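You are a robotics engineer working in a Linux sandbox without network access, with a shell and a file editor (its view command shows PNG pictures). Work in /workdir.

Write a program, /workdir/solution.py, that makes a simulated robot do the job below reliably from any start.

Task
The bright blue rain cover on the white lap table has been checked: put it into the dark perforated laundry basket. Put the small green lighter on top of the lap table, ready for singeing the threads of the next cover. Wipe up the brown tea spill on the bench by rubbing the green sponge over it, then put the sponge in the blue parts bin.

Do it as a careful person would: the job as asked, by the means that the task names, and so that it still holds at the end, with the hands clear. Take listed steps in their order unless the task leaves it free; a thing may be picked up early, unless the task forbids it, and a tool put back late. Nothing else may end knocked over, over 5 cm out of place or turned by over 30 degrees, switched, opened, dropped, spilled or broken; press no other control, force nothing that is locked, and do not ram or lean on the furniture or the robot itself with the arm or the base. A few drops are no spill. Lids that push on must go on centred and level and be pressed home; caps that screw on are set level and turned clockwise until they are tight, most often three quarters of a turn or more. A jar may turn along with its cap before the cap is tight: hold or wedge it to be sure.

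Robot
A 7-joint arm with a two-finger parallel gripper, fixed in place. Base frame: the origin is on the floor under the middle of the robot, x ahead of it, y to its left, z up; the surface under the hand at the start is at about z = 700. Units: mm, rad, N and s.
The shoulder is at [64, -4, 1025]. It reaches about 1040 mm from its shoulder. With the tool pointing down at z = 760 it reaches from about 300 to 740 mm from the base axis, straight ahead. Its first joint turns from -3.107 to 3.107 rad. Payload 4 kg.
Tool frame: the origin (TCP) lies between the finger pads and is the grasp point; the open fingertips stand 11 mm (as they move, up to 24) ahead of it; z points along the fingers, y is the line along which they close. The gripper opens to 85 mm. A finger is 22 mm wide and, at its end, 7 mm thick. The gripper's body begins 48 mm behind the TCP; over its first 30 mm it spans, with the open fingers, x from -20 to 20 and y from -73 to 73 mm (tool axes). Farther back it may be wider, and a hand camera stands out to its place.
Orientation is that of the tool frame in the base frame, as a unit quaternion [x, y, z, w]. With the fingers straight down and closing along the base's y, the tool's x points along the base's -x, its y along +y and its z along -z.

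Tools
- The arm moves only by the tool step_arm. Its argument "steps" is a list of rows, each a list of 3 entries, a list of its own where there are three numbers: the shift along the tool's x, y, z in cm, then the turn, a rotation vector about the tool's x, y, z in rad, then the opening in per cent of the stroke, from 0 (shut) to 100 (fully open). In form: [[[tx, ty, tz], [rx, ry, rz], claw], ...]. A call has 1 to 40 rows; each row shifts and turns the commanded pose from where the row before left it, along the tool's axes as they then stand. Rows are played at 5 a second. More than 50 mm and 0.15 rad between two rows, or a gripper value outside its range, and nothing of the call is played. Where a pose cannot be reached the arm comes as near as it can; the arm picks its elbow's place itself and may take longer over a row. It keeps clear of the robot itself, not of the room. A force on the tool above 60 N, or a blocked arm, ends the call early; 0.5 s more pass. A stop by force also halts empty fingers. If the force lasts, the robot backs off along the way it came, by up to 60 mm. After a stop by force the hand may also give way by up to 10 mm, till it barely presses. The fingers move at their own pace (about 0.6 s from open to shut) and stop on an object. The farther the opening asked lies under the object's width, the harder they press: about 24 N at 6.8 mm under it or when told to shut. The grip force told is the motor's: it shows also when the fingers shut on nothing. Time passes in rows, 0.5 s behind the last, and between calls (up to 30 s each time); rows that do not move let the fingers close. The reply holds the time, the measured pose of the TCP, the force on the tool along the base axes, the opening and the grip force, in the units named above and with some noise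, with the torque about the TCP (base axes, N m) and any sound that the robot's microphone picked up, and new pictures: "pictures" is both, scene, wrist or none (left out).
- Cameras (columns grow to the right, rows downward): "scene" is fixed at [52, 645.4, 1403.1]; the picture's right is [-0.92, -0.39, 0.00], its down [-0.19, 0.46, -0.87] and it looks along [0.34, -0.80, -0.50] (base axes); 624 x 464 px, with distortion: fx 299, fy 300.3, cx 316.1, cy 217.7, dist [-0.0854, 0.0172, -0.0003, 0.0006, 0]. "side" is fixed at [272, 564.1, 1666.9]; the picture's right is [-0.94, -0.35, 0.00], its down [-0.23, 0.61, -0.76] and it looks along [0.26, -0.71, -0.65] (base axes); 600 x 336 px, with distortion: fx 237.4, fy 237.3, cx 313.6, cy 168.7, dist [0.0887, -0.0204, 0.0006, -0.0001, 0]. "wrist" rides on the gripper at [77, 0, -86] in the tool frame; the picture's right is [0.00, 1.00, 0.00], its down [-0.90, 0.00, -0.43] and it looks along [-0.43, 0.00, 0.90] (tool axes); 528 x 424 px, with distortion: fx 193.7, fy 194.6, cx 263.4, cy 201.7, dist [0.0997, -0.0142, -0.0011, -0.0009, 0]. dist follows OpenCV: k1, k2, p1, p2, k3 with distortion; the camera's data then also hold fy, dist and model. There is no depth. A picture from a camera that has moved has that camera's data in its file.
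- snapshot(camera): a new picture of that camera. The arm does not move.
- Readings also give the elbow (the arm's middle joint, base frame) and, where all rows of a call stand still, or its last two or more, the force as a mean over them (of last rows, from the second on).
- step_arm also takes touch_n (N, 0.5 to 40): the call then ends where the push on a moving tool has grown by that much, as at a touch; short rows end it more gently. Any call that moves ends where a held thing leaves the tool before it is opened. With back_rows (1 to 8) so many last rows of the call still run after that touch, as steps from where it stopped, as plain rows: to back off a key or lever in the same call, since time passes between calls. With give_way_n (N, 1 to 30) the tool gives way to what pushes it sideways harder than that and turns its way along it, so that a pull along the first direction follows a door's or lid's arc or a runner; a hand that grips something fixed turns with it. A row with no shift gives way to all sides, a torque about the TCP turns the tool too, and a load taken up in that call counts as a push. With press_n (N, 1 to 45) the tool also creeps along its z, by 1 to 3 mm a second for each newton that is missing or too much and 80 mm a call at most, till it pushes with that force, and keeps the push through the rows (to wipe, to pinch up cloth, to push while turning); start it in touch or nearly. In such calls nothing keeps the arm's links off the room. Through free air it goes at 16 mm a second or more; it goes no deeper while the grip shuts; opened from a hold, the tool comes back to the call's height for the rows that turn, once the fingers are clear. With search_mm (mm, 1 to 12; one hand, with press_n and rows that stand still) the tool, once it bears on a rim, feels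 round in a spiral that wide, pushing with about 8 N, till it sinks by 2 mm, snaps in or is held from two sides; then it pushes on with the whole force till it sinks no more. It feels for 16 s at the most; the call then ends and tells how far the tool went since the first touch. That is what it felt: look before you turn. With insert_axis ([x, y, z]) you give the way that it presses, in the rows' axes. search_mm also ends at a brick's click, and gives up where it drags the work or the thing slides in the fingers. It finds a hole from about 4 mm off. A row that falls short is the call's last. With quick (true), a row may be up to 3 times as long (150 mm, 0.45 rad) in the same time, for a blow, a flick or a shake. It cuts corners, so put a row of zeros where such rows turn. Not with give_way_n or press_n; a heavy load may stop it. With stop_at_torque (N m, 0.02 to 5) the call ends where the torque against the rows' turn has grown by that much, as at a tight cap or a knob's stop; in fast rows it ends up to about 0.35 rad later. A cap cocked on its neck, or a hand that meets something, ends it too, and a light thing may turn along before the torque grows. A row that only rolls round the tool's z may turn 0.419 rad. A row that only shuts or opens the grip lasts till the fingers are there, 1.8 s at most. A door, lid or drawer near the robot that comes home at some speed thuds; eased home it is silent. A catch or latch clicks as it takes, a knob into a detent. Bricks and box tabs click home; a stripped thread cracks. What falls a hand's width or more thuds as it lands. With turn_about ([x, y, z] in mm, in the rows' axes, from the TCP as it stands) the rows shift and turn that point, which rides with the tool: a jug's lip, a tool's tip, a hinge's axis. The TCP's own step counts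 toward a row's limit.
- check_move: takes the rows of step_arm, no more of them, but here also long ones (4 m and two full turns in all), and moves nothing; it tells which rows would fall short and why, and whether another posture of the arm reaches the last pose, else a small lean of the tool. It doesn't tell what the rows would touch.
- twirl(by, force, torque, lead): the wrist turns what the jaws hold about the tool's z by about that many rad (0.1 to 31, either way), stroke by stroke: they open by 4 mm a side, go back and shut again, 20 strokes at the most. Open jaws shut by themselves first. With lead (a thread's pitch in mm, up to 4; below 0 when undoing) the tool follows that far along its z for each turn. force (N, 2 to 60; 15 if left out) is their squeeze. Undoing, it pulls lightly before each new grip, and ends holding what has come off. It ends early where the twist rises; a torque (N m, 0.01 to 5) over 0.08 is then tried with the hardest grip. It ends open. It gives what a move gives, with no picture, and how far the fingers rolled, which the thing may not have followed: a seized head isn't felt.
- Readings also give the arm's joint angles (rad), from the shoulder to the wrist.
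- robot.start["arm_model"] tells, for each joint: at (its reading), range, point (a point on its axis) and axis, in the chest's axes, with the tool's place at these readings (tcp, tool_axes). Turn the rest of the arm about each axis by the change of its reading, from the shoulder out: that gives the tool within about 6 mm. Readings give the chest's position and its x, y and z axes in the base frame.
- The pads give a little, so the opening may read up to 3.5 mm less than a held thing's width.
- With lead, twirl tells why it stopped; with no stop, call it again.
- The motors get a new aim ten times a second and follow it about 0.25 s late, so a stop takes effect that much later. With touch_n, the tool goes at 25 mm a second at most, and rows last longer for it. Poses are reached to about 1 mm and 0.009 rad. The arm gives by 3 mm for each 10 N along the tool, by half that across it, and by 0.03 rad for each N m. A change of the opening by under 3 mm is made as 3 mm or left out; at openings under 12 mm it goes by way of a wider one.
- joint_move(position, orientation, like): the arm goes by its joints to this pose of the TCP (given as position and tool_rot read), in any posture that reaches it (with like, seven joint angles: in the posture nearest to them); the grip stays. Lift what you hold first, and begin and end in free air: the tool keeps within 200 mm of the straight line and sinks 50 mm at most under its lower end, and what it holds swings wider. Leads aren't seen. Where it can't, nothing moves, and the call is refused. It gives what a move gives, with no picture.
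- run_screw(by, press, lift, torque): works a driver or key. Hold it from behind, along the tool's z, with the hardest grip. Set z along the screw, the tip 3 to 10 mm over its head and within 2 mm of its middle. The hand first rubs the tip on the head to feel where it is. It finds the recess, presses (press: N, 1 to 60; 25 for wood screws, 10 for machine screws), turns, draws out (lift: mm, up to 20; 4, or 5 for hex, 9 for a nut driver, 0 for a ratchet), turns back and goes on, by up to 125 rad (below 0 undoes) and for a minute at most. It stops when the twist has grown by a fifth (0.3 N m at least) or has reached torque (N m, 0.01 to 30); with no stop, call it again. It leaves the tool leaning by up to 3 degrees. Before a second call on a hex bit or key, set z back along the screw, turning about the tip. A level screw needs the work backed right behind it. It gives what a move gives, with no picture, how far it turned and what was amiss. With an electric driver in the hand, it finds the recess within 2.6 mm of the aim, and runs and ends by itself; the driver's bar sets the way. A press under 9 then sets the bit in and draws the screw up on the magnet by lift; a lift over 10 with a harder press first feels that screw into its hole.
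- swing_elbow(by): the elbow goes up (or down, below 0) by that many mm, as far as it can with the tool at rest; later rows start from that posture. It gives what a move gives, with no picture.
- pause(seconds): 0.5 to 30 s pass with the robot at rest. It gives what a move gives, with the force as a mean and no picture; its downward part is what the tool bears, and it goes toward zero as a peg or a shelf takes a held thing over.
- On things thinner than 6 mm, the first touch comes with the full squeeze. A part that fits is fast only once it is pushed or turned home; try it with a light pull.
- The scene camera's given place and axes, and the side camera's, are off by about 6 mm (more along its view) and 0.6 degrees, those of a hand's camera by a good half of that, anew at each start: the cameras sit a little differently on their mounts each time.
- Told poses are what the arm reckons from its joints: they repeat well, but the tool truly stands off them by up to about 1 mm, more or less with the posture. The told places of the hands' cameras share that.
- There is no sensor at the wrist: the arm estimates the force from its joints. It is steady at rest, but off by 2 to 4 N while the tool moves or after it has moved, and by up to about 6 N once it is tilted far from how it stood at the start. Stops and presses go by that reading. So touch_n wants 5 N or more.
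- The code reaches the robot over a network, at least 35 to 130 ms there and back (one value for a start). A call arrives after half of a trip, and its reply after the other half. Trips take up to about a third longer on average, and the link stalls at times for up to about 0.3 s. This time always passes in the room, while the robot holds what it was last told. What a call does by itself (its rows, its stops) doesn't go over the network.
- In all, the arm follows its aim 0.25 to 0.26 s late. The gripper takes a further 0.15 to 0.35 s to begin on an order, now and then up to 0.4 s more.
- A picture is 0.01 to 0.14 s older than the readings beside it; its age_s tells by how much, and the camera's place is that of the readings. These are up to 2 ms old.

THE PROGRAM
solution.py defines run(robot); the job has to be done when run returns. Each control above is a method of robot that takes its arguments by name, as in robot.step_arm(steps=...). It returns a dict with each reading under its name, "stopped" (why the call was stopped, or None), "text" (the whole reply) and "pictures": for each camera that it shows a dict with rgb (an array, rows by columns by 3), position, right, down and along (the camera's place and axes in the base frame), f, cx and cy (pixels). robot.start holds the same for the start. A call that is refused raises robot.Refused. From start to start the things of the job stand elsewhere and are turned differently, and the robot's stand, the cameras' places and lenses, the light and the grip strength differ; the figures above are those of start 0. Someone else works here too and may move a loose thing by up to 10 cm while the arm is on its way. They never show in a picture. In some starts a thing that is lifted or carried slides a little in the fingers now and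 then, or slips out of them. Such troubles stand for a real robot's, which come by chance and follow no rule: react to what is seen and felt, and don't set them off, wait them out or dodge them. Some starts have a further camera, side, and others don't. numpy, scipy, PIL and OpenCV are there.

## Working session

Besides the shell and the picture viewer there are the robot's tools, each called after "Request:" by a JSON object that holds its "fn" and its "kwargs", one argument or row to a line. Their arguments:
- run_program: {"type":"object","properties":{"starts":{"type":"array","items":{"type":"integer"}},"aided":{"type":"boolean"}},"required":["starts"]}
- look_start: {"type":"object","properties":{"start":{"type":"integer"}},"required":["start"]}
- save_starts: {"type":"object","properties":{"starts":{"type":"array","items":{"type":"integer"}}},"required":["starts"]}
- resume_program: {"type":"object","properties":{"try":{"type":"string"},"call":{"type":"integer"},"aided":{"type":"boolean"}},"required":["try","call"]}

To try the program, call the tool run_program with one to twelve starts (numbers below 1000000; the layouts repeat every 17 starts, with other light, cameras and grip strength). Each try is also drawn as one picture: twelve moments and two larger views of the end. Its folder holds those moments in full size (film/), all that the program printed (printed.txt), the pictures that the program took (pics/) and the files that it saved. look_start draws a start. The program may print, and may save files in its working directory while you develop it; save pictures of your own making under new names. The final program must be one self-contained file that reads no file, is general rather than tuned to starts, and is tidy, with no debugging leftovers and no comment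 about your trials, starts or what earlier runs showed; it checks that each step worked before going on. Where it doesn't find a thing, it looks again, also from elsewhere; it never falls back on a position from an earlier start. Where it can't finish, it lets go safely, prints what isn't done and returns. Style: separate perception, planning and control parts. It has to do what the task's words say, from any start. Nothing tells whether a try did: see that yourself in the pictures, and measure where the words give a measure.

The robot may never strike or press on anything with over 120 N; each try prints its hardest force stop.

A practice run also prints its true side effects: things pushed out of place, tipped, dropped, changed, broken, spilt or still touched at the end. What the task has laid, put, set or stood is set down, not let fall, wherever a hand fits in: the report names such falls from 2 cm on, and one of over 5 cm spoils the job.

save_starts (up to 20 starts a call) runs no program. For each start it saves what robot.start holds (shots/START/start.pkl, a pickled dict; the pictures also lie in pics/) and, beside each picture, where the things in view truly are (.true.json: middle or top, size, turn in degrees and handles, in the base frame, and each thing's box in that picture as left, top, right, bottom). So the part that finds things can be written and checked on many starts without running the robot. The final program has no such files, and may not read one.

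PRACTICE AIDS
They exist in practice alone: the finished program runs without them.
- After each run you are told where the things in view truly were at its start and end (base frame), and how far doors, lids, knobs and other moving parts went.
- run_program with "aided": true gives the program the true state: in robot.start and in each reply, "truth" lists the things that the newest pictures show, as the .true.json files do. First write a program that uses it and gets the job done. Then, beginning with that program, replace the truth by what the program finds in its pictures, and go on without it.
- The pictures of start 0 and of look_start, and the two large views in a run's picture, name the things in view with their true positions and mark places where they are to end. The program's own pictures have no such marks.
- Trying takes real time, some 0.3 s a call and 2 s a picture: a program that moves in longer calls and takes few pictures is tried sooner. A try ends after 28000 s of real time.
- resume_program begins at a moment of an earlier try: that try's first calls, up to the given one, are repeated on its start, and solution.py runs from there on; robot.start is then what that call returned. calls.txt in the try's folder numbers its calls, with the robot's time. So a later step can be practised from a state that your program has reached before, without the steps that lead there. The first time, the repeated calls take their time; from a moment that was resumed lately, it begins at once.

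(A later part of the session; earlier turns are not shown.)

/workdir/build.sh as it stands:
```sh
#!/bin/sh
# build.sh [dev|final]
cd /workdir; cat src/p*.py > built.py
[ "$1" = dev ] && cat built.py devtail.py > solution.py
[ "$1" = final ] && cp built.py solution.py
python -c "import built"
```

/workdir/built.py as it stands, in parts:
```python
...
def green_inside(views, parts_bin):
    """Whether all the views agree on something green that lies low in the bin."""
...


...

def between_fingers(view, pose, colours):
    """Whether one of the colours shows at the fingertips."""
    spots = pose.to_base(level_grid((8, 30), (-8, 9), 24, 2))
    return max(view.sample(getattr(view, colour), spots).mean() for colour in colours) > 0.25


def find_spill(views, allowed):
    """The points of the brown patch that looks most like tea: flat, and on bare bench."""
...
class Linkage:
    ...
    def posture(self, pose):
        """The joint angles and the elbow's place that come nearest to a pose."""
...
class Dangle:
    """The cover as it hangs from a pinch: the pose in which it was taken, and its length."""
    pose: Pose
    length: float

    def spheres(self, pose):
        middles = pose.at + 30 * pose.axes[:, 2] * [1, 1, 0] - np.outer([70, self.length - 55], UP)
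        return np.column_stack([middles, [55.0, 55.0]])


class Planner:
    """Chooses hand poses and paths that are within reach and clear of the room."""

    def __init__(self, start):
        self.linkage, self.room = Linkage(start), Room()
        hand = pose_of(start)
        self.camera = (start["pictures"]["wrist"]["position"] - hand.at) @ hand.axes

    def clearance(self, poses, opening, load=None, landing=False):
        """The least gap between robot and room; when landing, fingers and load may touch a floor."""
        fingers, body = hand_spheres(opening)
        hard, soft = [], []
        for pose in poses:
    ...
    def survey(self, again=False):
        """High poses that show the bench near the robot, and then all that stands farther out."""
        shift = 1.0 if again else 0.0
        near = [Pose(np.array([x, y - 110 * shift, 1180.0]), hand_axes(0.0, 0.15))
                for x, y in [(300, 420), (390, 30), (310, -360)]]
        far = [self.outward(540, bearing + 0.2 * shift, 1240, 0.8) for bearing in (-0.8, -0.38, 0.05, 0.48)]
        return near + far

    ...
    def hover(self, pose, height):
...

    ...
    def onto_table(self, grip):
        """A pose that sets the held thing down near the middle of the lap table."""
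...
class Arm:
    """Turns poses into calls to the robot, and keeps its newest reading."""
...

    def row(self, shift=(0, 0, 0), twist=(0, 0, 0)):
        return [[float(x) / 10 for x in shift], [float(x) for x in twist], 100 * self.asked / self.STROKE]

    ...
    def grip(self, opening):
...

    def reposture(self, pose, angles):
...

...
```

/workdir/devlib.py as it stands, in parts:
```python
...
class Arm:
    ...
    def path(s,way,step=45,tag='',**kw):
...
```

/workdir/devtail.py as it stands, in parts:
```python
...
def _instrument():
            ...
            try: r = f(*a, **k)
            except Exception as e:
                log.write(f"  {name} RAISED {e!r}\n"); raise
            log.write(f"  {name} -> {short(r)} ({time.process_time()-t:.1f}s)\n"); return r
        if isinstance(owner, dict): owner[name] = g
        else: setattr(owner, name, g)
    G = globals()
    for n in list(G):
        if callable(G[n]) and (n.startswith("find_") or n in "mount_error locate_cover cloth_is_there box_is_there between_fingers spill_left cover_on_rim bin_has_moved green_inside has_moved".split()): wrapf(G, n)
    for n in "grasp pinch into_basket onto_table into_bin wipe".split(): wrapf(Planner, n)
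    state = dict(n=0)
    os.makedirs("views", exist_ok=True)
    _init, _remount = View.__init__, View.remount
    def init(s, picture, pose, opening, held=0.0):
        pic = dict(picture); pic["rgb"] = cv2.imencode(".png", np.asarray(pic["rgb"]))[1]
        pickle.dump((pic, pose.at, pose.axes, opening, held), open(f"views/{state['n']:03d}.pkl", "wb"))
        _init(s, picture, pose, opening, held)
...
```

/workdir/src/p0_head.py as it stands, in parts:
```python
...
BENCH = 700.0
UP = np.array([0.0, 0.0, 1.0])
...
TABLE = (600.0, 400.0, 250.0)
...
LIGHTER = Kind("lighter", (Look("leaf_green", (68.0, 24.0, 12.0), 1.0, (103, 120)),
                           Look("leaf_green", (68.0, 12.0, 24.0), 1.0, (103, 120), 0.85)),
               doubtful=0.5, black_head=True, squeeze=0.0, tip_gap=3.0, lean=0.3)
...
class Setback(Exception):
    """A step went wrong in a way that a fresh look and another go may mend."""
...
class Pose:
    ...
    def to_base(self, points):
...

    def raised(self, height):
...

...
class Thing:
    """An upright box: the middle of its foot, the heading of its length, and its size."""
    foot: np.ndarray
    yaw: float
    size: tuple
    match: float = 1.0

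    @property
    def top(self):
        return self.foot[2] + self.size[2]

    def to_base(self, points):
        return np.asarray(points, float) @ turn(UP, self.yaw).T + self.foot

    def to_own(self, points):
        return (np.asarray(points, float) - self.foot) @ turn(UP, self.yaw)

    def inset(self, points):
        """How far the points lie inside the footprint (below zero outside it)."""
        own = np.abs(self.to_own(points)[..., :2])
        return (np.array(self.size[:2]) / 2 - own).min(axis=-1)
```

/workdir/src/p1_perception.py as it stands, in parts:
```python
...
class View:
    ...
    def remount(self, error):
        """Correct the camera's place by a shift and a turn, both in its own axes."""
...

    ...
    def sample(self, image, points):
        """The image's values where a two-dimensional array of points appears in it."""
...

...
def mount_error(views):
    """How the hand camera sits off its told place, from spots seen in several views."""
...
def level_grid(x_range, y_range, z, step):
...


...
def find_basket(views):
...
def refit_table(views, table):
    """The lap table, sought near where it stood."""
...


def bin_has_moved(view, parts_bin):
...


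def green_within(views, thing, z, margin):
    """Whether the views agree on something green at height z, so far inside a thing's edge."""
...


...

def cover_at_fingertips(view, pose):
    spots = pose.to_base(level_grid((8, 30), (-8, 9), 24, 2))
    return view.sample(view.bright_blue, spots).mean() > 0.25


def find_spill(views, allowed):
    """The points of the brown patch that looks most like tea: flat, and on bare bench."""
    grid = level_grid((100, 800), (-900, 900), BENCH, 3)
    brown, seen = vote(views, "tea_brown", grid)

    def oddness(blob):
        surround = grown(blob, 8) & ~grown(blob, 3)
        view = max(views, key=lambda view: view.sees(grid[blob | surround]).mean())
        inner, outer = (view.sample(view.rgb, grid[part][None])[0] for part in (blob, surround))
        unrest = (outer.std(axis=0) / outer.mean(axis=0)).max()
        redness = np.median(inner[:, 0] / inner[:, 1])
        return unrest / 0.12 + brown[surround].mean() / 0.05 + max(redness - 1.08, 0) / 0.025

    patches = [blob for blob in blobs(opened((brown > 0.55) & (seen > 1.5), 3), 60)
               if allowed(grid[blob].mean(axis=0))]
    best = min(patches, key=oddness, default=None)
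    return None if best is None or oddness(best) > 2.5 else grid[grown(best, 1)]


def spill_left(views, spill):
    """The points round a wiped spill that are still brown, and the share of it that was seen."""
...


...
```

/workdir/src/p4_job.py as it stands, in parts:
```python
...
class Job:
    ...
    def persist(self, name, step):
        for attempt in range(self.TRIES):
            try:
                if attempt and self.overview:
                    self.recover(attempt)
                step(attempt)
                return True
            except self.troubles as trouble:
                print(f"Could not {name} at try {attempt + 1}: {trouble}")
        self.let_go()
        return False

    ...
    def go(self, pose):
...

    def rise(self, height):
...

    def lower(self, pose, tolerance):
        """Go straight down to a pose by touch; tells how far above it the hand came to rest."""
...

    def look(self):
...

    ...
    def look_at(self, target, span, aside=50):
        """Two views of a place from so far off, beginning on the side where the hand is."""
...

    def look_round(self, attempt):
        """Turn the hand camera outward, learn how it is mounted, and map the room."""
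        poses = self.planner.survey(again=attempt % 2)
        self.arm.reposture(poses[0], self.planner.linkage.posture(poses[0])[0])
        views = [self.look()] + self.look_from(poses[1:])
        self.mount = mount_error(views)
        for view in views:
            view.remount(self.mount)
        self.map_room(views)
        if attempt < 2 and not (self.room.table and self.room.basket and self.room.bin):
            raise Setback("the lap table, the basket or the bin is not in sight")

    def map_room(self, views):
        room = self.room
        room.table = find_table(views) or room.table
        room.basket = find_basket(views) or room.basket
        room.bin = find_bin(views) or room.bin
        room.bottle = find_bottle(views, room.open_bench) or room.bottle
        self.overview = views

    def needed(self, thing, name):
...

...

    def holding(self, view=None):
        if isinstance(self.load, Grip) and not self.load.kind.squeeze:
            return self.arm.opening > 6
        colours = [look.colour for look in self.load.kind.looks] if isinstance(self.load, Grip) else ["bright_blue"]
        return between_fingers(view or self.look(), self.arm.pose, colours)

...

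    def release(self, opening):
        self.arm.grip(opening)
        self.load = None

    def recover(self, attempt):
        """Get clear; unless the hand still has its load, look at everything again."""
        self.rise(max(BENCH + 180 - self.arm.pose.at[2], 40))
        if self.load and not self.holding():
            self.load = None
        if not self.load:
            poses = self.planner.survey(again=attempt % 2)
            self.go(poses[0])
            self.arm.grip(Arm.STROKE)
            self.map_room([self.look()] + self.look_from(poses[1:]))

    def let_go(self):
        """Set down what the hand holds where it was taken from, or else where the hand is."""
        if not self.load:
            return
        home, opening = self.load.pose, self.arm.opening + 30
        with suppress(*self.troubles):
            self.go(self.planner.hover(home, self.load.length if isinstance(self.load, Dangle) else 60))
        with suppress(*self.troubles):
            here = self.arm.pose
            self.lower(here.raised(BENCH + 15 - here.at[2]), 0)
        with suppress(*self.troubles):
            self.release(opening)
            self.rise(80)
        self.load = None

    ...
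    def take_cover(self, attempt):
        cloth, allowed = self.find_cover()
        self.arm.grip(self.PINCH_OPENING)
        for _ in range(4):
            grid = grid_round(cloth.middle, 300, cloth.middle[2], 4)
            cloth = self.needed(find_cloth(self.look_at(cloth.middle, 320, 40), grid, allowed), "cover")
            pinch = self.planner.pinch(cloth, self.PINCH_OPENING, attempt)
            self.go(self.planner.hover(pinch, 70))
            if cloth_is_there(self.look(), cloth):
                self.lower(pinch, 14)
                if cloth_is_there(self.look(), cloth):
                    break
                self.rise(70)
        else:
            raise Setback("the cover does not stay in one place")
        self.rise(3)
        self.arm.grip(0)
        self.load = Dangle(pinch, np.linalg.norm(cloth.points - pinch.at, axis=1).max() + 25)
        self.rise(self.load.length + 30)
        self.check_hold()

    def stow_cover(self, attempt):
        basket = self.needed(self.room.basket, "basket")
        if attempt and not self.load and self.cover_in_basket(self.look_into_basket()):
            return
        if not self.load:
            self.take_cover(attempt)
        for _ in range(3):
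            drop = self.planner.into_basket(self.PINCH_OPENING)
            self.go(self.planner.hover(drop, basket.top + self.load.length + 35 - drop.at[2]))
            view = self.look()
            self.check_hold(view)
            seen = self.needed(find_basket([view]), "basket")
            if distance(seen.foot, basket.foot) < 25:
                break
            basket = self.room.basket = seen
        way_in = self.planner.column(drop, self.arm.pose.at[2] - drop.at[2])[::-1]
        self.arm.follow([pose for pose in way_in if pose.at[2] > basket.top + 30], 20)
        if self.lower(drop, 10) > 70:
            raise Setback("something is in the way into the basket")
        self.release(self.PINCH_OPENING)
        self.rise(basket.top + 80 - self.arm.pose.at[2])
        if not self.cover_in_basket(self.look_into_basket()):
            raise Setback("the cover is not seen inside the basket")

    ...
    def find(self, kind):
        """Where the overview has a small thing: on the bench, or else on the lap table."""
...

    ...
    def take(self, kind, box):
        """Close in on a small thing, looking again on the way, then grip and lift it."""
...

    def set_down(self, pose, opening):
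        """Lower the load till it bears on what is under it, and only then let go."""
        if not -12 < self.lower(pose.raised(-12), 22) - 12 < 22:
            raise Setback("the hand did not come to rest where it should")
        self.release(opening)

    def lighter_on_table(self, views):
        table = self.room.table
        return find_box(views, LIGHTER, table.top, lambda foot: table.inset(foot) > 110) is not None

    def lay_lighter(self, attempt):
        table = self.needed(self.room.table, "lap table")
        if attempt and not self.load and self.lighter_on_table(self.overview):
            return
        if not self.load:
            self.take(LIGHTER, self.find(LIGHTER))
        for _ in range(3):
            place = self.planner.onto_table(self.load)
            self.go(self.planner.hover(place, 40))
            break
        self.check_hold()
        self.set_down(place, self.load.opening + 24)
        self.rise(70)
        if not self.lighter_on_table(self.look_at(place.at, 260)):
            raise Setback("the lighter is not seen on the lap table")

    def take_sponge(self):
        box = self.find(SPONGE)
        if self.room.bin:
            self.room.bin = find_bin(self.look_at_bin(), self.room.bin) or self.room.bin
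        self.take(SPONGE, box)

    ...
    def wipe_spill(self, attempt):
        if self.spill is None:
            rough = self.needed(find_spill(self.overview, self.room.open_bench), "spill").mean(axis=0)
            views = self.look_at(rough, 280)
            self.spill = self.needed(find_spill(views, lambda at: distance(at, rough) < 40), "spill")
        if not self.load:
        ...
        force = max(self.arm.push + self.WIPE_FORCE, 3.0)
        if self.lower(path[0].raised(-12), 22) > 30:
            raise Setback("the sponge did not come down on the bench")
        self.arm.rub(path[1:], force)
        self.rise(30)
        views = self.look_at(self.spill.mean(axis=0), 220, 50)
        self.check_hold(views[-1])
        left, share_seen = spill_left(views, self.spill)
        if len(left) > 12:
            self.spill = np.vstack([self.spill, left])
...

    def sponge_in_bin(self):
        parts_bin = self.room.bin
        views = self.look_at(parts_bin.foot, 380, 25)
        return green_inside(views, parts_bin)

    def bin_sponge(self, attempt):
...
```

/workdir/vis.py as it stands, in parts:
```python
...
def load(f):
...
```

```bash
cd /workdir && cat > ed.py <<'E'
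import glob
p0,p1,p2,p3,p4=sorted(glob.glob('/workdir/src/p*.py'))
def sub(f,a,b):
    s=open(f).read(); assert s.count(a)==1,(f,s.count(a),a); open(f,'w').write(s.replace(a,b))
def between(f,a,b,new):
    s=open(f).read(); assert s.count(a)==1,(s.count(a),a); i=s.index(a); j=s.index(b,i+1); open(f,'w').write(s[:i]+new+s[j:])
E
python - <<'E'
from ed import *
between(p1,'def cover_at_fingertips','def find_spill','''def between_fingers(view, pose, colours):
    """Whether one of the colours shows at the fingertips."""
    spots = pose.to_base(level_grid((8, 30), (-8, 9), 24, 2))
    return any(view.sample(getattr(view, colour), spots).mean() > 0.25 for colour in colours)


''')
sub(p3,'''    def row(self, shift''','''    @property
    def squeezing(self):
        """Whether the fingers press on something other than each other."""
        return self.opening > 0.7 and self.reading["gripper_force"] > 1.5

    def row(self, shift''')
between(p4,'    def look_round(self','    def map_room','''    def survey(self, attempt):
        """Views of the whole bench; going by the joints keeps the elbow up all the way."""
        with suppress(Setback):
            self.rise(max(Planner.SURVEY_HEIGHT - self.arm.pose.at[2], 0))
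        if self.arm.pose.at[2] < Planner.SURVEY_HEIGHT - 60:
            raise Setback("the hand is too low to swing round")
        if self.arm.asked < Arm.STROKE - 3:
            self.arm.grip(Arm.STROKE)
        views = []
        for pose in self.planner.survey(again=attempt % 2):
            self.arm.reposture(pose, self.planner.linkage.posture(pose)[0])
            views.append(self.look())
        return views

    def look_round(self, attempt):
        """Learn how the hand camera is mounted, and map the room."""
        views = self.survey(attempt)
        self.mount = mount_error(views)
        for view in views:
            view.remount(self.mount)
        self.map_room(views)
        if attempt < 2 and not (self.room.table and self.room.basket and self.room.bin):
            raise Setback("the lap table, the basket or the bin is not in sight")

''')
between(p4,'    def holding(self','    def release','''    def holding(self):
        """Whether the load is felt, or, if it is too soft to be felt for sure, seen."""
        return self.arm.squeezing or (bool(self.load.soft_colours) and between_fingers(
            self.look(), self.arm.pose, self.load.soft_colours))

    def check_hold(self):
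        if not self.holding():
            raise Setback("the hand is empty")

''')
between(p4,'    def recover(self','    def let_go','''    def recover(self, attempt):
        """Get clear; unless the hand still has its load, look at everything again."""
        with suppress(Setback):
            self.rise(max(BENCH + 180 - self.arm.pose.at[2], 40))
        if self.load and not self.holding():
            self.load = None
        if not self.load:
            self.map_room(self.survey(attempt))

''')
sub(p4,"                if attempt and self.overview:\n","                if attempt and step != self.look_round:\n")
sub(p4,'''            view = self.look()
            self.check_hold(view)
            seen = self.needed(find_basket([view]), "basket")''','''            self.check_hold()
            seen = self.needed(find_basket([self.look()]), "basket")''')
between(p4,'    def set_down(self','    def take_sponge','''    def set_down(self, pose, opening):
        """Lower the load till it bears on what is under it, and only then let go."""
        self.check_hold()
        self.touch_down(pose)
        self.release(opening)

    def touch_down(self, pose):
        if self.lower(pose.raised(-12), 22) > 34:
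            raise Setback("something is in the way down")

    def lighter_on_table(self, views):
        table = self.room.table = refit_table(views, self.room.table)
        return green_within(views, table, table.top + 8, 100)

    def lay_lighter(self, attempt):
        self.needed(self.room.table, "lap table")
        if attempt and not self.load and self.lighter_on_table(self.look_at_table()):
            return
        if not self.load:
            self.take(LIGHTER, self.find(LIGHTER))
        place = self.planner.onto_table(self.load)
        self.go(self.planner.hover(place, 40))
        self.set_down(place, self.load.opening + 24)
        self.rise(70)
        if not self.lighter_on_table(self.look_at_table()):
            raise Setback("the lighter is not seen on the middle of the lap table")

    def look_at_table(self):
        return self.look_at(self.room.table.foot + TABLE[2] * UP, 340)

''')
sub(p4,'''        if self.lower(path[0].raised(-12), 22) > 30:
            raise Setback("the sponge did not come down on the bench")
''','''        self.touch_down(path[0])
''')
sub(p4,'''        views = self.look_at(self.spill.mean(axis=0), 220, 50)
        self.check_hold(views[-1])
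        left, share_seen = spill_left(views, self.spill)
''','''        left, share_seen = spill_left(self.look_at(self.spill.mean(axis=0), 220), self.spill)
''')
sub(p4,'''        views = self.look_at(parts_bin.foot, 380, 25)
        return green_inside(views, parts_bin)
''','''        return green_within(self.look_at(parts_bin.foot, 380, 25), parts_bin, BENCH + 25, 0)
''')
sub(p4,'''        view = self.look()
        self.check_hold(view)
        if bin_has_moved(view, self.room.bin):''','''        if bin_has_moved(self.look(), self.room.bin):''')
sub(p2,'''    @property
    def yaw(self):
        """The heading of the thing's end''','''    @property
    def soft_colours(self):
        return [look.colour for look in self.kind.looks if self.kind.squeeze]

    @property
    def yaw(self):
        """The heading of the thing's end''')
sub(p2,'''    length: float

    def spheres''','''    length: float
    soft_colours = ("bright_blue",)

    def spheres''')
sub(p2,'''    """Chooses hand poses and paths that are within reach and clear of the room."""
''','''    """Chooses hand poses and paths that are within reach and clear of the room."""

    SURVEY_HEIGHT = 1180.0
''')
sub(p2,"y - 110 * shift, 1180.0]","y - 110 * shift, self.SURVEY_HEIGHT]")
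sub(p2,"bearing + 0.2 * shift, 1240, 0.8) for bearing in (-0.8, -0.38, 0.05, 0.48)]","bearing + 0.2 * shift, self.SURVEY_HEIGHT + 60, 0.8)\n               for bearing in (-0.8, -0.38, 0.05, 0.48)]")
sub('devtail.py','green_inside has_moved','green_within refit_table')
E
sed -i 's/def rise(self, height):\n//' src/p4_job.py; grep -n "def rise" -A2 src/p4_job.py; ./build.sh dev && python t10.py
```

```text
54:    def rise(self, height):
55-        self.arm.follow(self.planner.column(self.arm.pose, height)[1:], 25)
56-
17 L (array([-6., -8.]), np.float64(0.78), 24.0) S (array([-5., -2.]), np.float64(0.93), 47.0) spill (array([ 325., -146.]), array([60., 63.])) bot [-3. -0.] cov [828.  89. 978.] [842.  99. 965.] 95.0 t 0.9 0.2
18 L (array([-4.,  8.]), np.float64(0.81), 24.0) S (array([-0., -1.]), np.float64(0.98), 47.0) spill (array([ 328., -147.]), array([60., 63.])) bot [-1. -0.] cov [835.  77. 971.] [842.  93. 965.] 95.0 t 0.8 0.1
19 L (array([-0., -7.]), np.float64(0.88), 24.0) S (array([-1., -1.]), np.float64(0.96), 47.0) spill (array([ 328., -148.]), array([60., 60.])) bot [-1. -1.] cov [838.  84. 965.] [843.  96. 965.] 95.0 t 1.0 0.1
20 L (array([ 0., -5.]), np.float64(0.84), 24.0) S (array([-0., -1.]), np.float64(0.94), 47.0) spill (array([ 331., -145.]), array([57., 54.])) bot [-0. -1.] cov [836.  88. 972.] [846.  99. 965.] 95.0 t 0.9 0.1
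21 L (array([ 0., -4.]), np.float64(0.85), 24.0) S (array([-1.,  2.]), np.float64(0.92), 47.0) spill (array([ 329., -146.]), array([60., 63.])) bot [-0.  0.] cov [835.  79. 973.] [844.  95. 965.] 97.0 t 0.8 0.1
22 L (array([ 6., -2.]), np.float64(0.8), 24.0) S (array([ 2., -1.]), np.float64(0.94), 47.0) spill (array([ 329., -149.]), array([60., 63.])) bot [ 1. -0.] cov [844.  86. 961.] [845.  98. 965.] 97.0 t 1.0 0.1
23 L (array([ 1., -4.]), np.float64(0.8), 24.0) S (array([-1.,  0.]), np.float64(0.95), 47.0) spill (array([ 329., -146.]), array([60., 63.])) bot [-1.  0.] cov [842.  86. 962.] [845.  98. 965.] 97.0 t 0.9 0.2
24 L (array([-6.,  4.]), np.float64(0.83), 24.0) S (array([ 1., -1.]), np.float64(0.92), 47.0) spill (array([ 330., -147.]), array([60., 63.])) bot [ 1. -2.] cov [842.  84. 965.] [845.  94. 965.] 95.0 t 0.9 0.2
25 L (array([-5., -6.]), np.float64(0.75), 24.0) S (array([-3., -1.]), np.float64(0.96), 47.0) spill (array([ 327., -149.]), array([57., 60.])) bot [-2. -1.] cov [833.  81. 973.] [842.  95. 965.] 95.0 t 0.9 0.1
26 L (array([8., 4.]), np.float64(0.81), 24.0) S (array([1., 2.]), np.float64(0.94), 47.0) spill (array([ 330., -146.]), array([60., 63.])) bot [1. 0.] cov [836.  79. 974.] [846.  96. 965.] 95.0 t 0.8 0.1
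27 L (array([-10.,   0.]), np.float64(0.82), 24.0) S (array([-1., -0.]), np.float64(0.95), 47.0) spill (array([ 327., -148.]), array([57., 63.])) bot [ 1. -1.] cov [836.  80. 970.] [843.  94. 965.] 95.0 t 0.9 0.1
28 L (array([-3.,  0.]), np.float64(0.8), 24.0) S (array([3., 1.]), np.float64(0.95), 47.0) spill (array([ 332., -146.]), array([57., 60.])) bot [3. 0.] cov [848.  88. 957.] [847. 100. 965.] 95.0 t 0.9 0.1
29 L (array([-8.,  2.]), np.float64(0.84), 24.0) S (array([-1.,  3.]), np.float64(0.94), 47.0) spill (array([ 328., -146.]), array([60., 60.])) bot [-0.  2.] cov [833.  81. 974.] [843.  97. 965.] 97.0 t 1.0 0.1
30 L (array([5., 1.]), np.float64(0.81), 24.0) S (array([-1.,  3.]), np.float64(0.93), 47.0) spill (array([ 329., -145.]), array([60., 60.])) bot [1. 2.] cov [835.  82. 972.] [843.  97. 965.] 97.0 t 1.0 0.2
31 L (array([-6.,  6.]), np.float64(0.78), 24.0) S (array([1., 2.]), np.float64(0.95), 47.0) spill (array([ 330., -146.]), array([57., 63.])) bot [0. 2.] cov [846.  87. 956.] [845.  99. 965.] 95.0 t 1.0 0.1
32 L (array([ 1., -4.]), np.float64(0.88), 24.0) S (array([-1.,  1.]), np.float64(0.96), 47.0) spill (array([ 330., -148.]), array([60., 57.])) bot [-1. -0.] cov [835.  79. 974.] [845.  97. 965.] 95.0 t 0.8 0.1
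33 L (array([-5.,  2.]), np.float64(0.76), 24.0) S (array([-0.,  2.]), np.float64(0.97), 47.0) spill (array([ 330., -147.]), array([60., 60.])) bot [1. 1.] cov [853.  86. 948.] [843.  97. 965.] 93.0 t 0.9 0.1
```

Request:
{"fn": "run_program", "kwargs": {
  "starts": [37,42,36,38]
}}

```text
start 37: the program ran to its end; ended at 194 s after 95 calls; force stops 0; side effects: none; picture: runs/010_start37/film.png
truly, at the start (base frame, mm): bright blue rain cover middle [844.0, 83.0, 960.0], its own corners (two of the hem, then the upper outer ends) [[759.0, 170.0, 967.0], [753.0, 32.0, 959.0], [904.0, -70.0, 971.0], [949.0, 197.0, 959.0]], the middle of its top edge [933.0, 67.0, 953.0], 90% lying open; laundry basket middle [770.0, -615.0, 874.0], turned -90.0 degrees; thread lighter middle [345.0, -48.0, 706.0], turned -87.0 degrees; lap table top top [780.0, -20.0, 950.0], turned -90.0 degrees; scouring sponge middle [330.0, -330.0, 713.0]; parts bin middle [296.0, -549.0, 762.0], turned 31.0 degrees; bottle cap middle [508.0, -408.0, 891.0], turned 110.0 degrees
truly, at the end (base frame, mm): bright blue rain cover middle [699.0, -611.0, 780.0], its own corners (two of the hem, then the upper outer ends) [[695.0, -552.0, 742.0], [639.0, -609.0, 791.0], [714.0, -602.0, 740.0], [781.0, -619.0, 762.0]], the middle of its top edge [732.0, -691.0, 790.0], 39% lying open; laundry basket middle [770.0, -615.0, 874.0], turned -90.0 degrees; thread lighter middle [793.0, 2.0, 956.0], turned 0.0 degrees; lap table top top [780.0, -20.0, 950.0], turned -90.0 degrees; scouring sponge middle [279.0, -558.0, 717.0]; parts bin middle [296.0, -549.0, 762.0], turned 31.0 degrees
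truly, parts that move: left folding leg turns from 0 (shut) to 96 (open) degrees: -0 at the start, -0 to -0 on the way, 0 at the end; right folding leg turns from 0 (shut) to 96 (open) degrees: -0 at the start, -0 to -0 on the way, -0 at the end
The job is done.

start 42: the program ran to its end; ended at 204 s after 96 calls; force stops 0; side effects: none; picture: runs/010_start42/film.png
truly, at the start (base frame, mm): bright blue rain cover middle [844.0, 283.0, 960.0], its own corners (two of the hem, then the upper outer ends) [[759.0, 369.0, 967.0], [753.0, 232.0, 959.0], [904.0, 130.0, 971.0], [949.0, 397.0, 959.0]], the middle of its top edge [933.0, 267.0, 953.0], 90% lying open; laundry basket middle [770.0, -415.0, 874.0], turned -90.0 degrees; thread lighter middle [201.0, 403.0, 706.0], turned -105.0 degrees; lap table top top [780.0, 180.0, 950.0], turned -90.0 degrees; scouring sponge middle [330.0, -130.0, 713.0]; parts bin middle [278.0, -324.0, 762.0], turned 60.0 degrees
truly, at the end (base frame, mm): bright blue rain cover middle [782.0, -430.0, 780.0], its own corners (two of the hem, then the upper outer ends) [[778.0, -354.0, 774.0], [697.0, -425.0, 772.0], [787.0, -412.0, 741.0], [841.0, -474.0, 745.0]], the middle of its top edge [787.0, -508.0, 767.0], 41% lying open; laundry basket middle [770.0, -415.0, 874.0], turned -90.0 degrees; thread lighter middle [809.0, 203.0, 956.0], turned -165.0 degrees; lap table top top [780.0, 180.0, 950.0], turned -90.0 degrees; scouring sponge middle [273.0, -336.0, 717.0]; parts bin middle [278.0, -324.0, 762.0], turned 60.0 degrees; bottle cap middle [508.0, -208.0, 891.0], turned 110.0 degrees
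truly, parts that move: left folding leg turns from 0 (shut) to 96 (open) degrees: -0 at the start, -0 to 0.2 on the way, 0.2 at the end; right folding leg turns from 0 (shut) to 96 (open) degrees: -0 at the start, -0 to 0.1 on the way, 0.1 at the end
The job is done.

start 36: the program ran to its end; ended at 200 s after 96 calls; force stops 0; side effects: none; picture: runs/010_start36/film.png
truly, at the start (base frame, mm): bright blue rain cover middle [844.0, 183.0, 960.0], its own corners (two of the hem, then the upper outer ends) [[759.0, 269.0, 967.0], [753.0, 132.0, 959.0], [904.0, 30.0, 971.0], [949.0, 297.0, 959.0]], the middle of its top edge [933.0, 167.0, 953.0], 90% lying open; laundry basket middle [770.0, -515.0, 874.0], turned -90.0 degrees; thread lighter middle [323.0, 367.0, 706.0], turned -77.0 degrees; lap table top top [780.0, 80.0, 950.0], turned -90.0 degrees; scouring sponge middle [330.0, -230.0, 713.0]; parts bin middle [317.0, -449.0, 762.0], turned -41.0 degrees
truly, at the end (base frame, mm): bright blue rain cover middle [728.0, -499.0, 778.0], its own corners (two of the hem, then the upper outer ends) [[687.0, -481.0, 739.0], [656.0, -472.0, 767.0], [722.0, -513.0, 740.0], [804.0, -449.0, 742.0]], the middle of its top edge [800.0, -547.0, 780.0], 43% lying open; laundry basket middle [770.0, -515.0, 874.0], turned -90.0 degrees; thread lighter middle [808.0, 100.0, 956.0], turned -173.0 degrees; lap table top top [780.0, 80.0, 950.0], turned -90.0 degrees; scouring sponge middle [332.0, -459.0, 717.0]; parts bin middle [317.0, -449.0, 762.0], turned -41.0 degrees
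truly, parts that move: left folding leg turns from 0 (shut) to 96 (open) degrees: -0 at the start, -0 to 0.2 on the way, 0.2 at the end; right folding leg turns from 0 (shut) to 96 (open) degrees: -0 at the start, -0 to 0.1 on the way, 0.1 at the end
The job is done.

start 38: the program ran to its end; ended at 195 s after 96 calls; force stops 0; side effects: none; picture: runs/010_start38/film.png
truly, at the start (base frame, mm): bright blue rain cover middle [844.0, 383.0, 960.0], its own corners (two of the hem, then the upper outer ends) [[759.0, 470.0, 967.0], [753.0, 332.0, 959.0], [904.0, 230.0, 971.0], [949.0, 497.0, 959.0]], the middle of its top edge [933.0, 367.0, 953.0], 90% lying open; laundry basket middle [770.0, -315.0, 874.0], turned -90.0 degrees; thread lighter middle [323.0, 552.0, 706.0], turned -80.0 degrees; lap table top top [780.0, 280.0, 950.0], turned -90.0 degrees; scouring sponge middle [330.0, -30.0, 713.0]; parts bin middle [347.0, -303.0, 762.0], turned -165.0 degrees; bottle cap middle [508.0, -108.0, 891.0], turned 110.0 degrees
truly, at the end (base frame, mm): bright blue rain cover middle [755.0, -335.0, 794.0], its own corners (two of the hem, then the upper outer ends) [[725.0, -295.0, 764.0], [685.0, -338.0, 852.0], [710.0, -299.0, 738.0], [817.0, -336.0, 736.0]], the middle of its top edge [789.0, -384.0, 770.0], 33% lying open; laundry basket middle [770.0, -315.0, 874.0], turned -90.0 degrees; thread lighter middle [776.0, 301.0, 956.0], turned -158.0 degrees; lap table top top [780.0, 280.0, 950.0], turned -90.0 degrees; scouring sponge middle [365.0, -296.0, 717.0]; parts bin middle [347.0, -303.0, 762.0], turned -165.0 degrees; bottle cap middle [508.0, -108.0, 891.0], turned 110.0 degrees; water bottle middle [508.0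, -108.0, 799.0], turned 110.0 degrees
truly, parts that move: left folding leg turns from 0 (shut) to 96 (open) degrees: -0 at the start, -0 to -0 on the way, 0 at the end; right folding leg turns from 0 (shut) to 96 (open) degrees: -0 at the start, -0 to -0 on the way, -0 at the end
The job is done.
```

View /workdir/runs/010_start37/film.png

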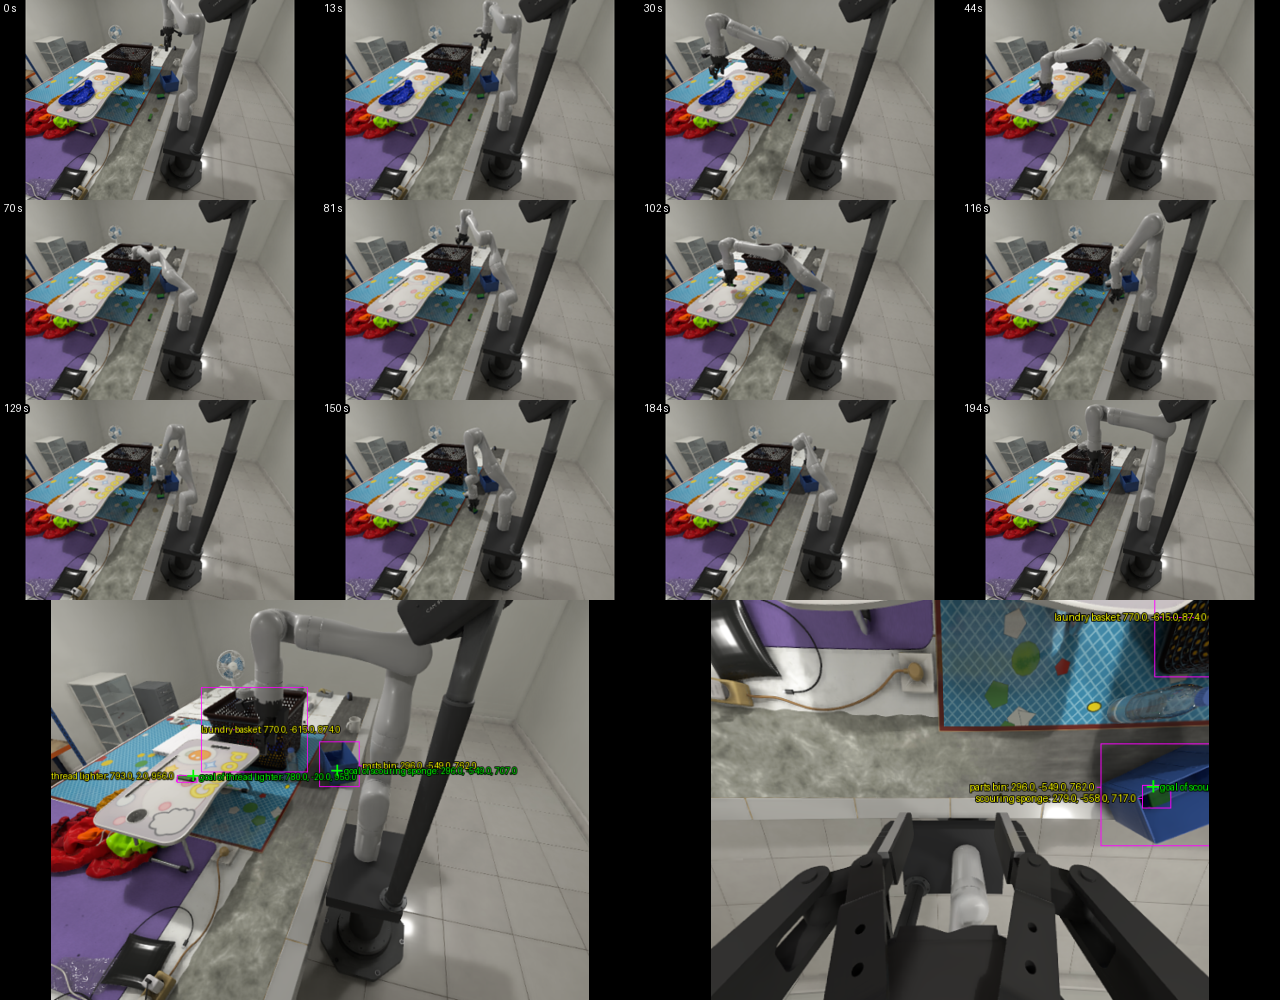

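```bash
cd /workdir && for s in 37 42 36 38; do echo == $s; grep -v "^#" runs/010_start$s/log.txt | grep -v "grasp\|pinch\|wipe\|into_\|onto_" | cut -c1-90 | tr -s ' ' | sed 's/([0-9.]*s)//' | tr '\n' ';' | cut -c1-1500; echo; done; head -16 runs/010_start37/log.txt | cut -c1-150
```

```text
== 37
 mount_error -> [ 3.73 1.84 0.94 0. 0.01 -0. ] ; find_table -> T([800.3 -0.3 700. ] yaw 91 w400.0 m0.84) ; find_basket -> T([ 769.9 -621.9 700. ] yaw 180 w422.0 m0.94) ; find_bin -> T([ 296.7 -548.9 700. ] yaw 301 w150.0 m0.97) ; find_bottle -> T([ 511.3 -410.6 700. ] yaw 0 w66.0 m1.00) ; find_cloth -> Cloth([845. 97. 965.] d97 n1721) ; find_cloth -> Cloth([846. 95. 965.] d96 n2644) ; cloth_is_there -> True ; cloth_is_there -> True ; find_basket -> T([ 768.9 -621.2 700. ] yaw -0 w422.0 m0.91) ; locate_cover -> [ 718.44 -618.34 782.65] ; cover_on_rim -> False ; find_box -> T([345.6 -52.1 700. ] yaw 90 w24.0 m0.85) ; find_box -> T([344. -56. 700.] yaw 92 w24.0 m0.91) ; find_box -> T([343.6 -56.3 700. ] yaw 93 w24.0 m0.91) ; box_is_there -> True ; refit_table -> T([800.3 -0.3 700. ] yaw 91 w400.0 m0.84) ; green_within -> True ; find_spill -> A(264, 3)[ 331. -146. 700.] ; find_spill -> A(277, 3)[ 330. -148. 700.] ; find_box -> T([ 330.3 -329.9 700. ] yaw 27 w47.0 m0.94) ; find_bin -> T([ 295.6 -550.5 700. ] yaw 301 w150.0 m0.98) ; find_box -> T([ 328.3 -331.2 700. ] yaw 28 w47.0 m0.95) ; find_box -> T([ 328.1 -332.1 700. ] yaw 28 w47.0 m0.96) ; box_is_there -> True ; spill_left -> ([], 1.0) ; find_bin -> T([ 296.1 -550.2 700. ] yaw 300 w150.0 m0.97) ; bin_has_moved -> False ; green_within -> True ;PRINT The job is done.;

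== 42
 mount_error -> [-1.24 -2.8 -1.5 -0. 0.01 -0.01] ; find_table -> T([803.8 202.5 700. ] yaw 91 w400.0 m0.86) ; find_basket -> T([ 775.2 -416.4 700. ] yaw -1 w422.0 m0.91) ; find_bin -> T([ 280.9 -321.4 700. ] yaw 331 w150.0 m0.98) ; find_bottle -> T([ 510.1 -207.3 700. ] yaw 0 w66.0 m1.00) ; find_cloth -> Cloth([848. 297. 965.] d96 n1714) ; find_cloth -> Cloth([849. 299. 965.] d96 n2647) ; cloth_is_there -> True ; cloth_is_there -> True ; find_basket -> T([ 771.9 -416.1 700. ] yaw -0 w422.0 m0.83) ; locate_cover -> [ 792.38 -434.62 779.66] ; cover_on_rim -> False ; find_box -> T([203. 401. 700.] yaw 74 w24.0 m0.75) ; find_box -> T([200.1 398.9 700. ] yaw 74 w24.0 m0.85) ; find_box -> T([200.7 397.9 700. ] yaw 75 w24.0 m0.85) ; box_is_there -> True ; refit_table -> T([803.8 202.5 700. ] yaw 91 w400.0 m0.86) ; green_within -> True ; find_spill -> A(325, 3)[333. 54. 700.] ; find_spill -> A(349, 3)[331. 54. 700.] ; find_box -> T([ 333.4 -128. 700. ] yaw 29 w47.0 m0.93) ; find_bin -> T([ 280.2 -322.7 700. ] yaw 330 w150.0 m0.98) ; find_box -> T([ 332.3 -128.3 700. ] yaw 28 w47.0 m0.96) ; find_box -> T([ 332.4 -128.7 700. ] yaw 28 w47.0 m0.97) ; box_is_there -> True ; spill_left -> ([], 1.0) ; find_bin -> T([ 281. -323.4 700. ] yaw 330 w150.0 m0.98) ; bin_has_moved -> False ; green_within -> True ;PRINT The job is done.;

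== 36
 mount_error -> [ 0.22 -1.19 -4.28 -0. 0. -0. ] ; find_table -> T([800.1 99.6 700. ] yaw 91 w400.0 m0.84) ; find_basket -> T([ 772.1 -517.5 700. ] yaw 180 w422.0 m0.97) ; find_bin -> T([ 320.5 -447.6 700. ] yaw 230 w150.0 m0.96) ; find_bottle -> T([ 510.1 -308.7 700. ] yaw 0 w66.0 m1.00) ; find_cloth -> Cloth([846. 195. 965.] d95 n1701) ; find_cloth -> Cloth([848. 197. 965.] d96 n2647) ; cloth_is_there -> True ; cloth_is_there -> True ; find_basket -> T([ 773.1 -519.4 700. ] yaw -1 w422.0 m0.79) ; locate_cover -> [ 746.07 -498.24 775.89] ; cover_on_rim -> False ; find_box -> T([326.9 361.4 700. ] yaw 103 w24.0 m0.84) ; find_box -> T([325.9 360.4 700. ] yaw 103 w24.0 m0.87) ; find_box -> T([326.8 360.4 700. ] yaw 103 w24.0 m0.88) ; box_is_there -> True ; refit_table -> T([800.1 99.6 700. ] yaw 91 w400.0 m0.84) ; green_within -> True ; find_spill -> A(337, 3)[331. -48. 700.] ; find_spill -> A(351, 3)[331. -48. 700.] ; find_box -> T([ 331. -229.6 700. ] yaw 29 w47.0 m0.97) ; find_bin -> T([ 319.4 -448.7 700. ] yaw 230 w150.0 m0.98) ; find_box -> T([ 331.1 -229.3 700. ] yaw 28 w47.0 m0.95) ; find_box -> T([ 331.6 -229.8 700. ] yaw 28 w47.0 m0.96) ; box_is_there -> True ; spill_left -> ([], 1.0) ; find_bin -> T([ 319.6 -448.4 700. ] yaw 230 w150.0 m0.98) ; bin_has_moved -> False ; green_within -> True ;PRINT The job is done.;

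== 38
 mount_error -> [-0.61 3.79 -0.42 -0.01 0. -0. ] ; find_table -> T([795.9 300. 700. ] yaw 92 w400.0 m0.87) ; find_basket -> T([ 768. -314.1 700. ] yaw 0 w422.0 m0.86) ; find_bin -> T([ 345.9 -301.2 700. ] yaw 105 w150.0 m0.97) ; find_bottle -> T([ 509.4 -107.3 700. ] yaw 0 w66.0 m1.00) ; find_cloth -> Cloth([842. 395. 965.] d94 n1677) ; find_cloth -> Cloth([844. 398. 965.] d96 n2658) ; cloth_is_there -> True ; cloth_is_there -> True ; find_basket -> T([ 769.4 -316.1 700. ] yaw -1 w422.0 m0.72) ; locate_cover -> [ 768.76 -329.74 791.15] ; cover_on_rim -> False ; find_box -> T([322.2 548.5 700. ] yaw 101 w24.0 m0.86) ; find_box -> T([322.2 546.6 700. ] yaw 101 w24.0 m0.85) ; find_box -> T([321.7 546.2 700. ] yaw 101 w24.0 m0.90) ; box_is_there -> True ; refit_table -> T([795.9 300. 700. ] yaw 92 w400.0 m0.87) ; green_within -> True ; find_spill -> A(338, 3)[327. 154. 700.] ; find_spill -> A(344, 3)[327. 154. 700.] ; find_box -> T([326.5 -26.7 700. ] yaw 29 w47.0 m0.94) ; find_bin -> T([ 345.8 -300.6 700. ] yaw 105 w150.0 m0.98) ; find_box -> T([327.4 -28.3 700. ] yaw 29 w47.0 m0.96) ; find_box -> T([327.6 -28.5 700. ] yaw 28 w47.0 m0.96) ; box_is_there -> True ; spill_left -> ([], 1.0) ; find_bin -> T([ 346.3 -301.1 700. ] yaw 105 w150.0 m0.98) ; bin_has_moved -> False ; green_within -> True ;PRINT The job is done.;

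#1 joint_move 0 {} t5.3 [300.0, 420.1, 1179.5] F[-1.6, 0.3, -1.1] w85.1/0.1 q[ 1.16  0.38  0.04  0.97  0.13  1.73 -1.1 ] 
#2 snapshot
#3 joint_move 0 {} t9.1 [389.9, 30.0, 1180.1] F[-1.5, 1.4, -0.2] w85.1/0.0 q[ 0.13 -0.06  0.03  1.5   0.01  1.56 -0.1 ] 
#4 snapshot
#5 joint_move 0 {} t13.3 [309.7, -360.6, 1179.6] F[-0.1, 2.7, -1.1] w85.1/0.0 q[-1.1   0.26 -0.05  1.14 -0.12  1.67  1.03] 
#6 snapshot
#7 joint_move 0 {} t17.1 [436.5, -387.2, 1240.0] F[-1.1, 1.7, -1.6] w85.1/0.0 q[-0.86  0.01 -0.05  1.53 -0.    0.8   0.01] 
#8 snapshot
#9 joint_move 0 {} t19.3 [562.0, -200.1, 1240.3] F[-1.2, 1.8, -1.9] w85.1/0.0 q[-0.62  0.02 -0.24  1.52  0.    0.81  0.  ] 
#10 snapshot
#11 joint_move 0 {} t22.1 [599.3, 27.9, 1240.4] F[-1.8, 1.6, -1.9] w85.1/0.0 q[-0.36  0.02 -0.42  1.52  0.02  0.8  -0.01] 
#12 snapshot
#13 joint_move 0 {} t25.2 [539.0, 250.0, 1240.3] F[-2.3, 1.6, -3.1] w85.1/0.0 q[ 0.34  0.01 -0.13  1.52  0.    0.81  0.  ] 
#14 snapshot
  mount_error -> [ 3.73  1.84  0.94  0.    0.01 -0.  ] (0.8s)
  find_table -> T([800.3  -0.3 700. ] yaw 91 w400.0 m0.84) (0.1s)
```

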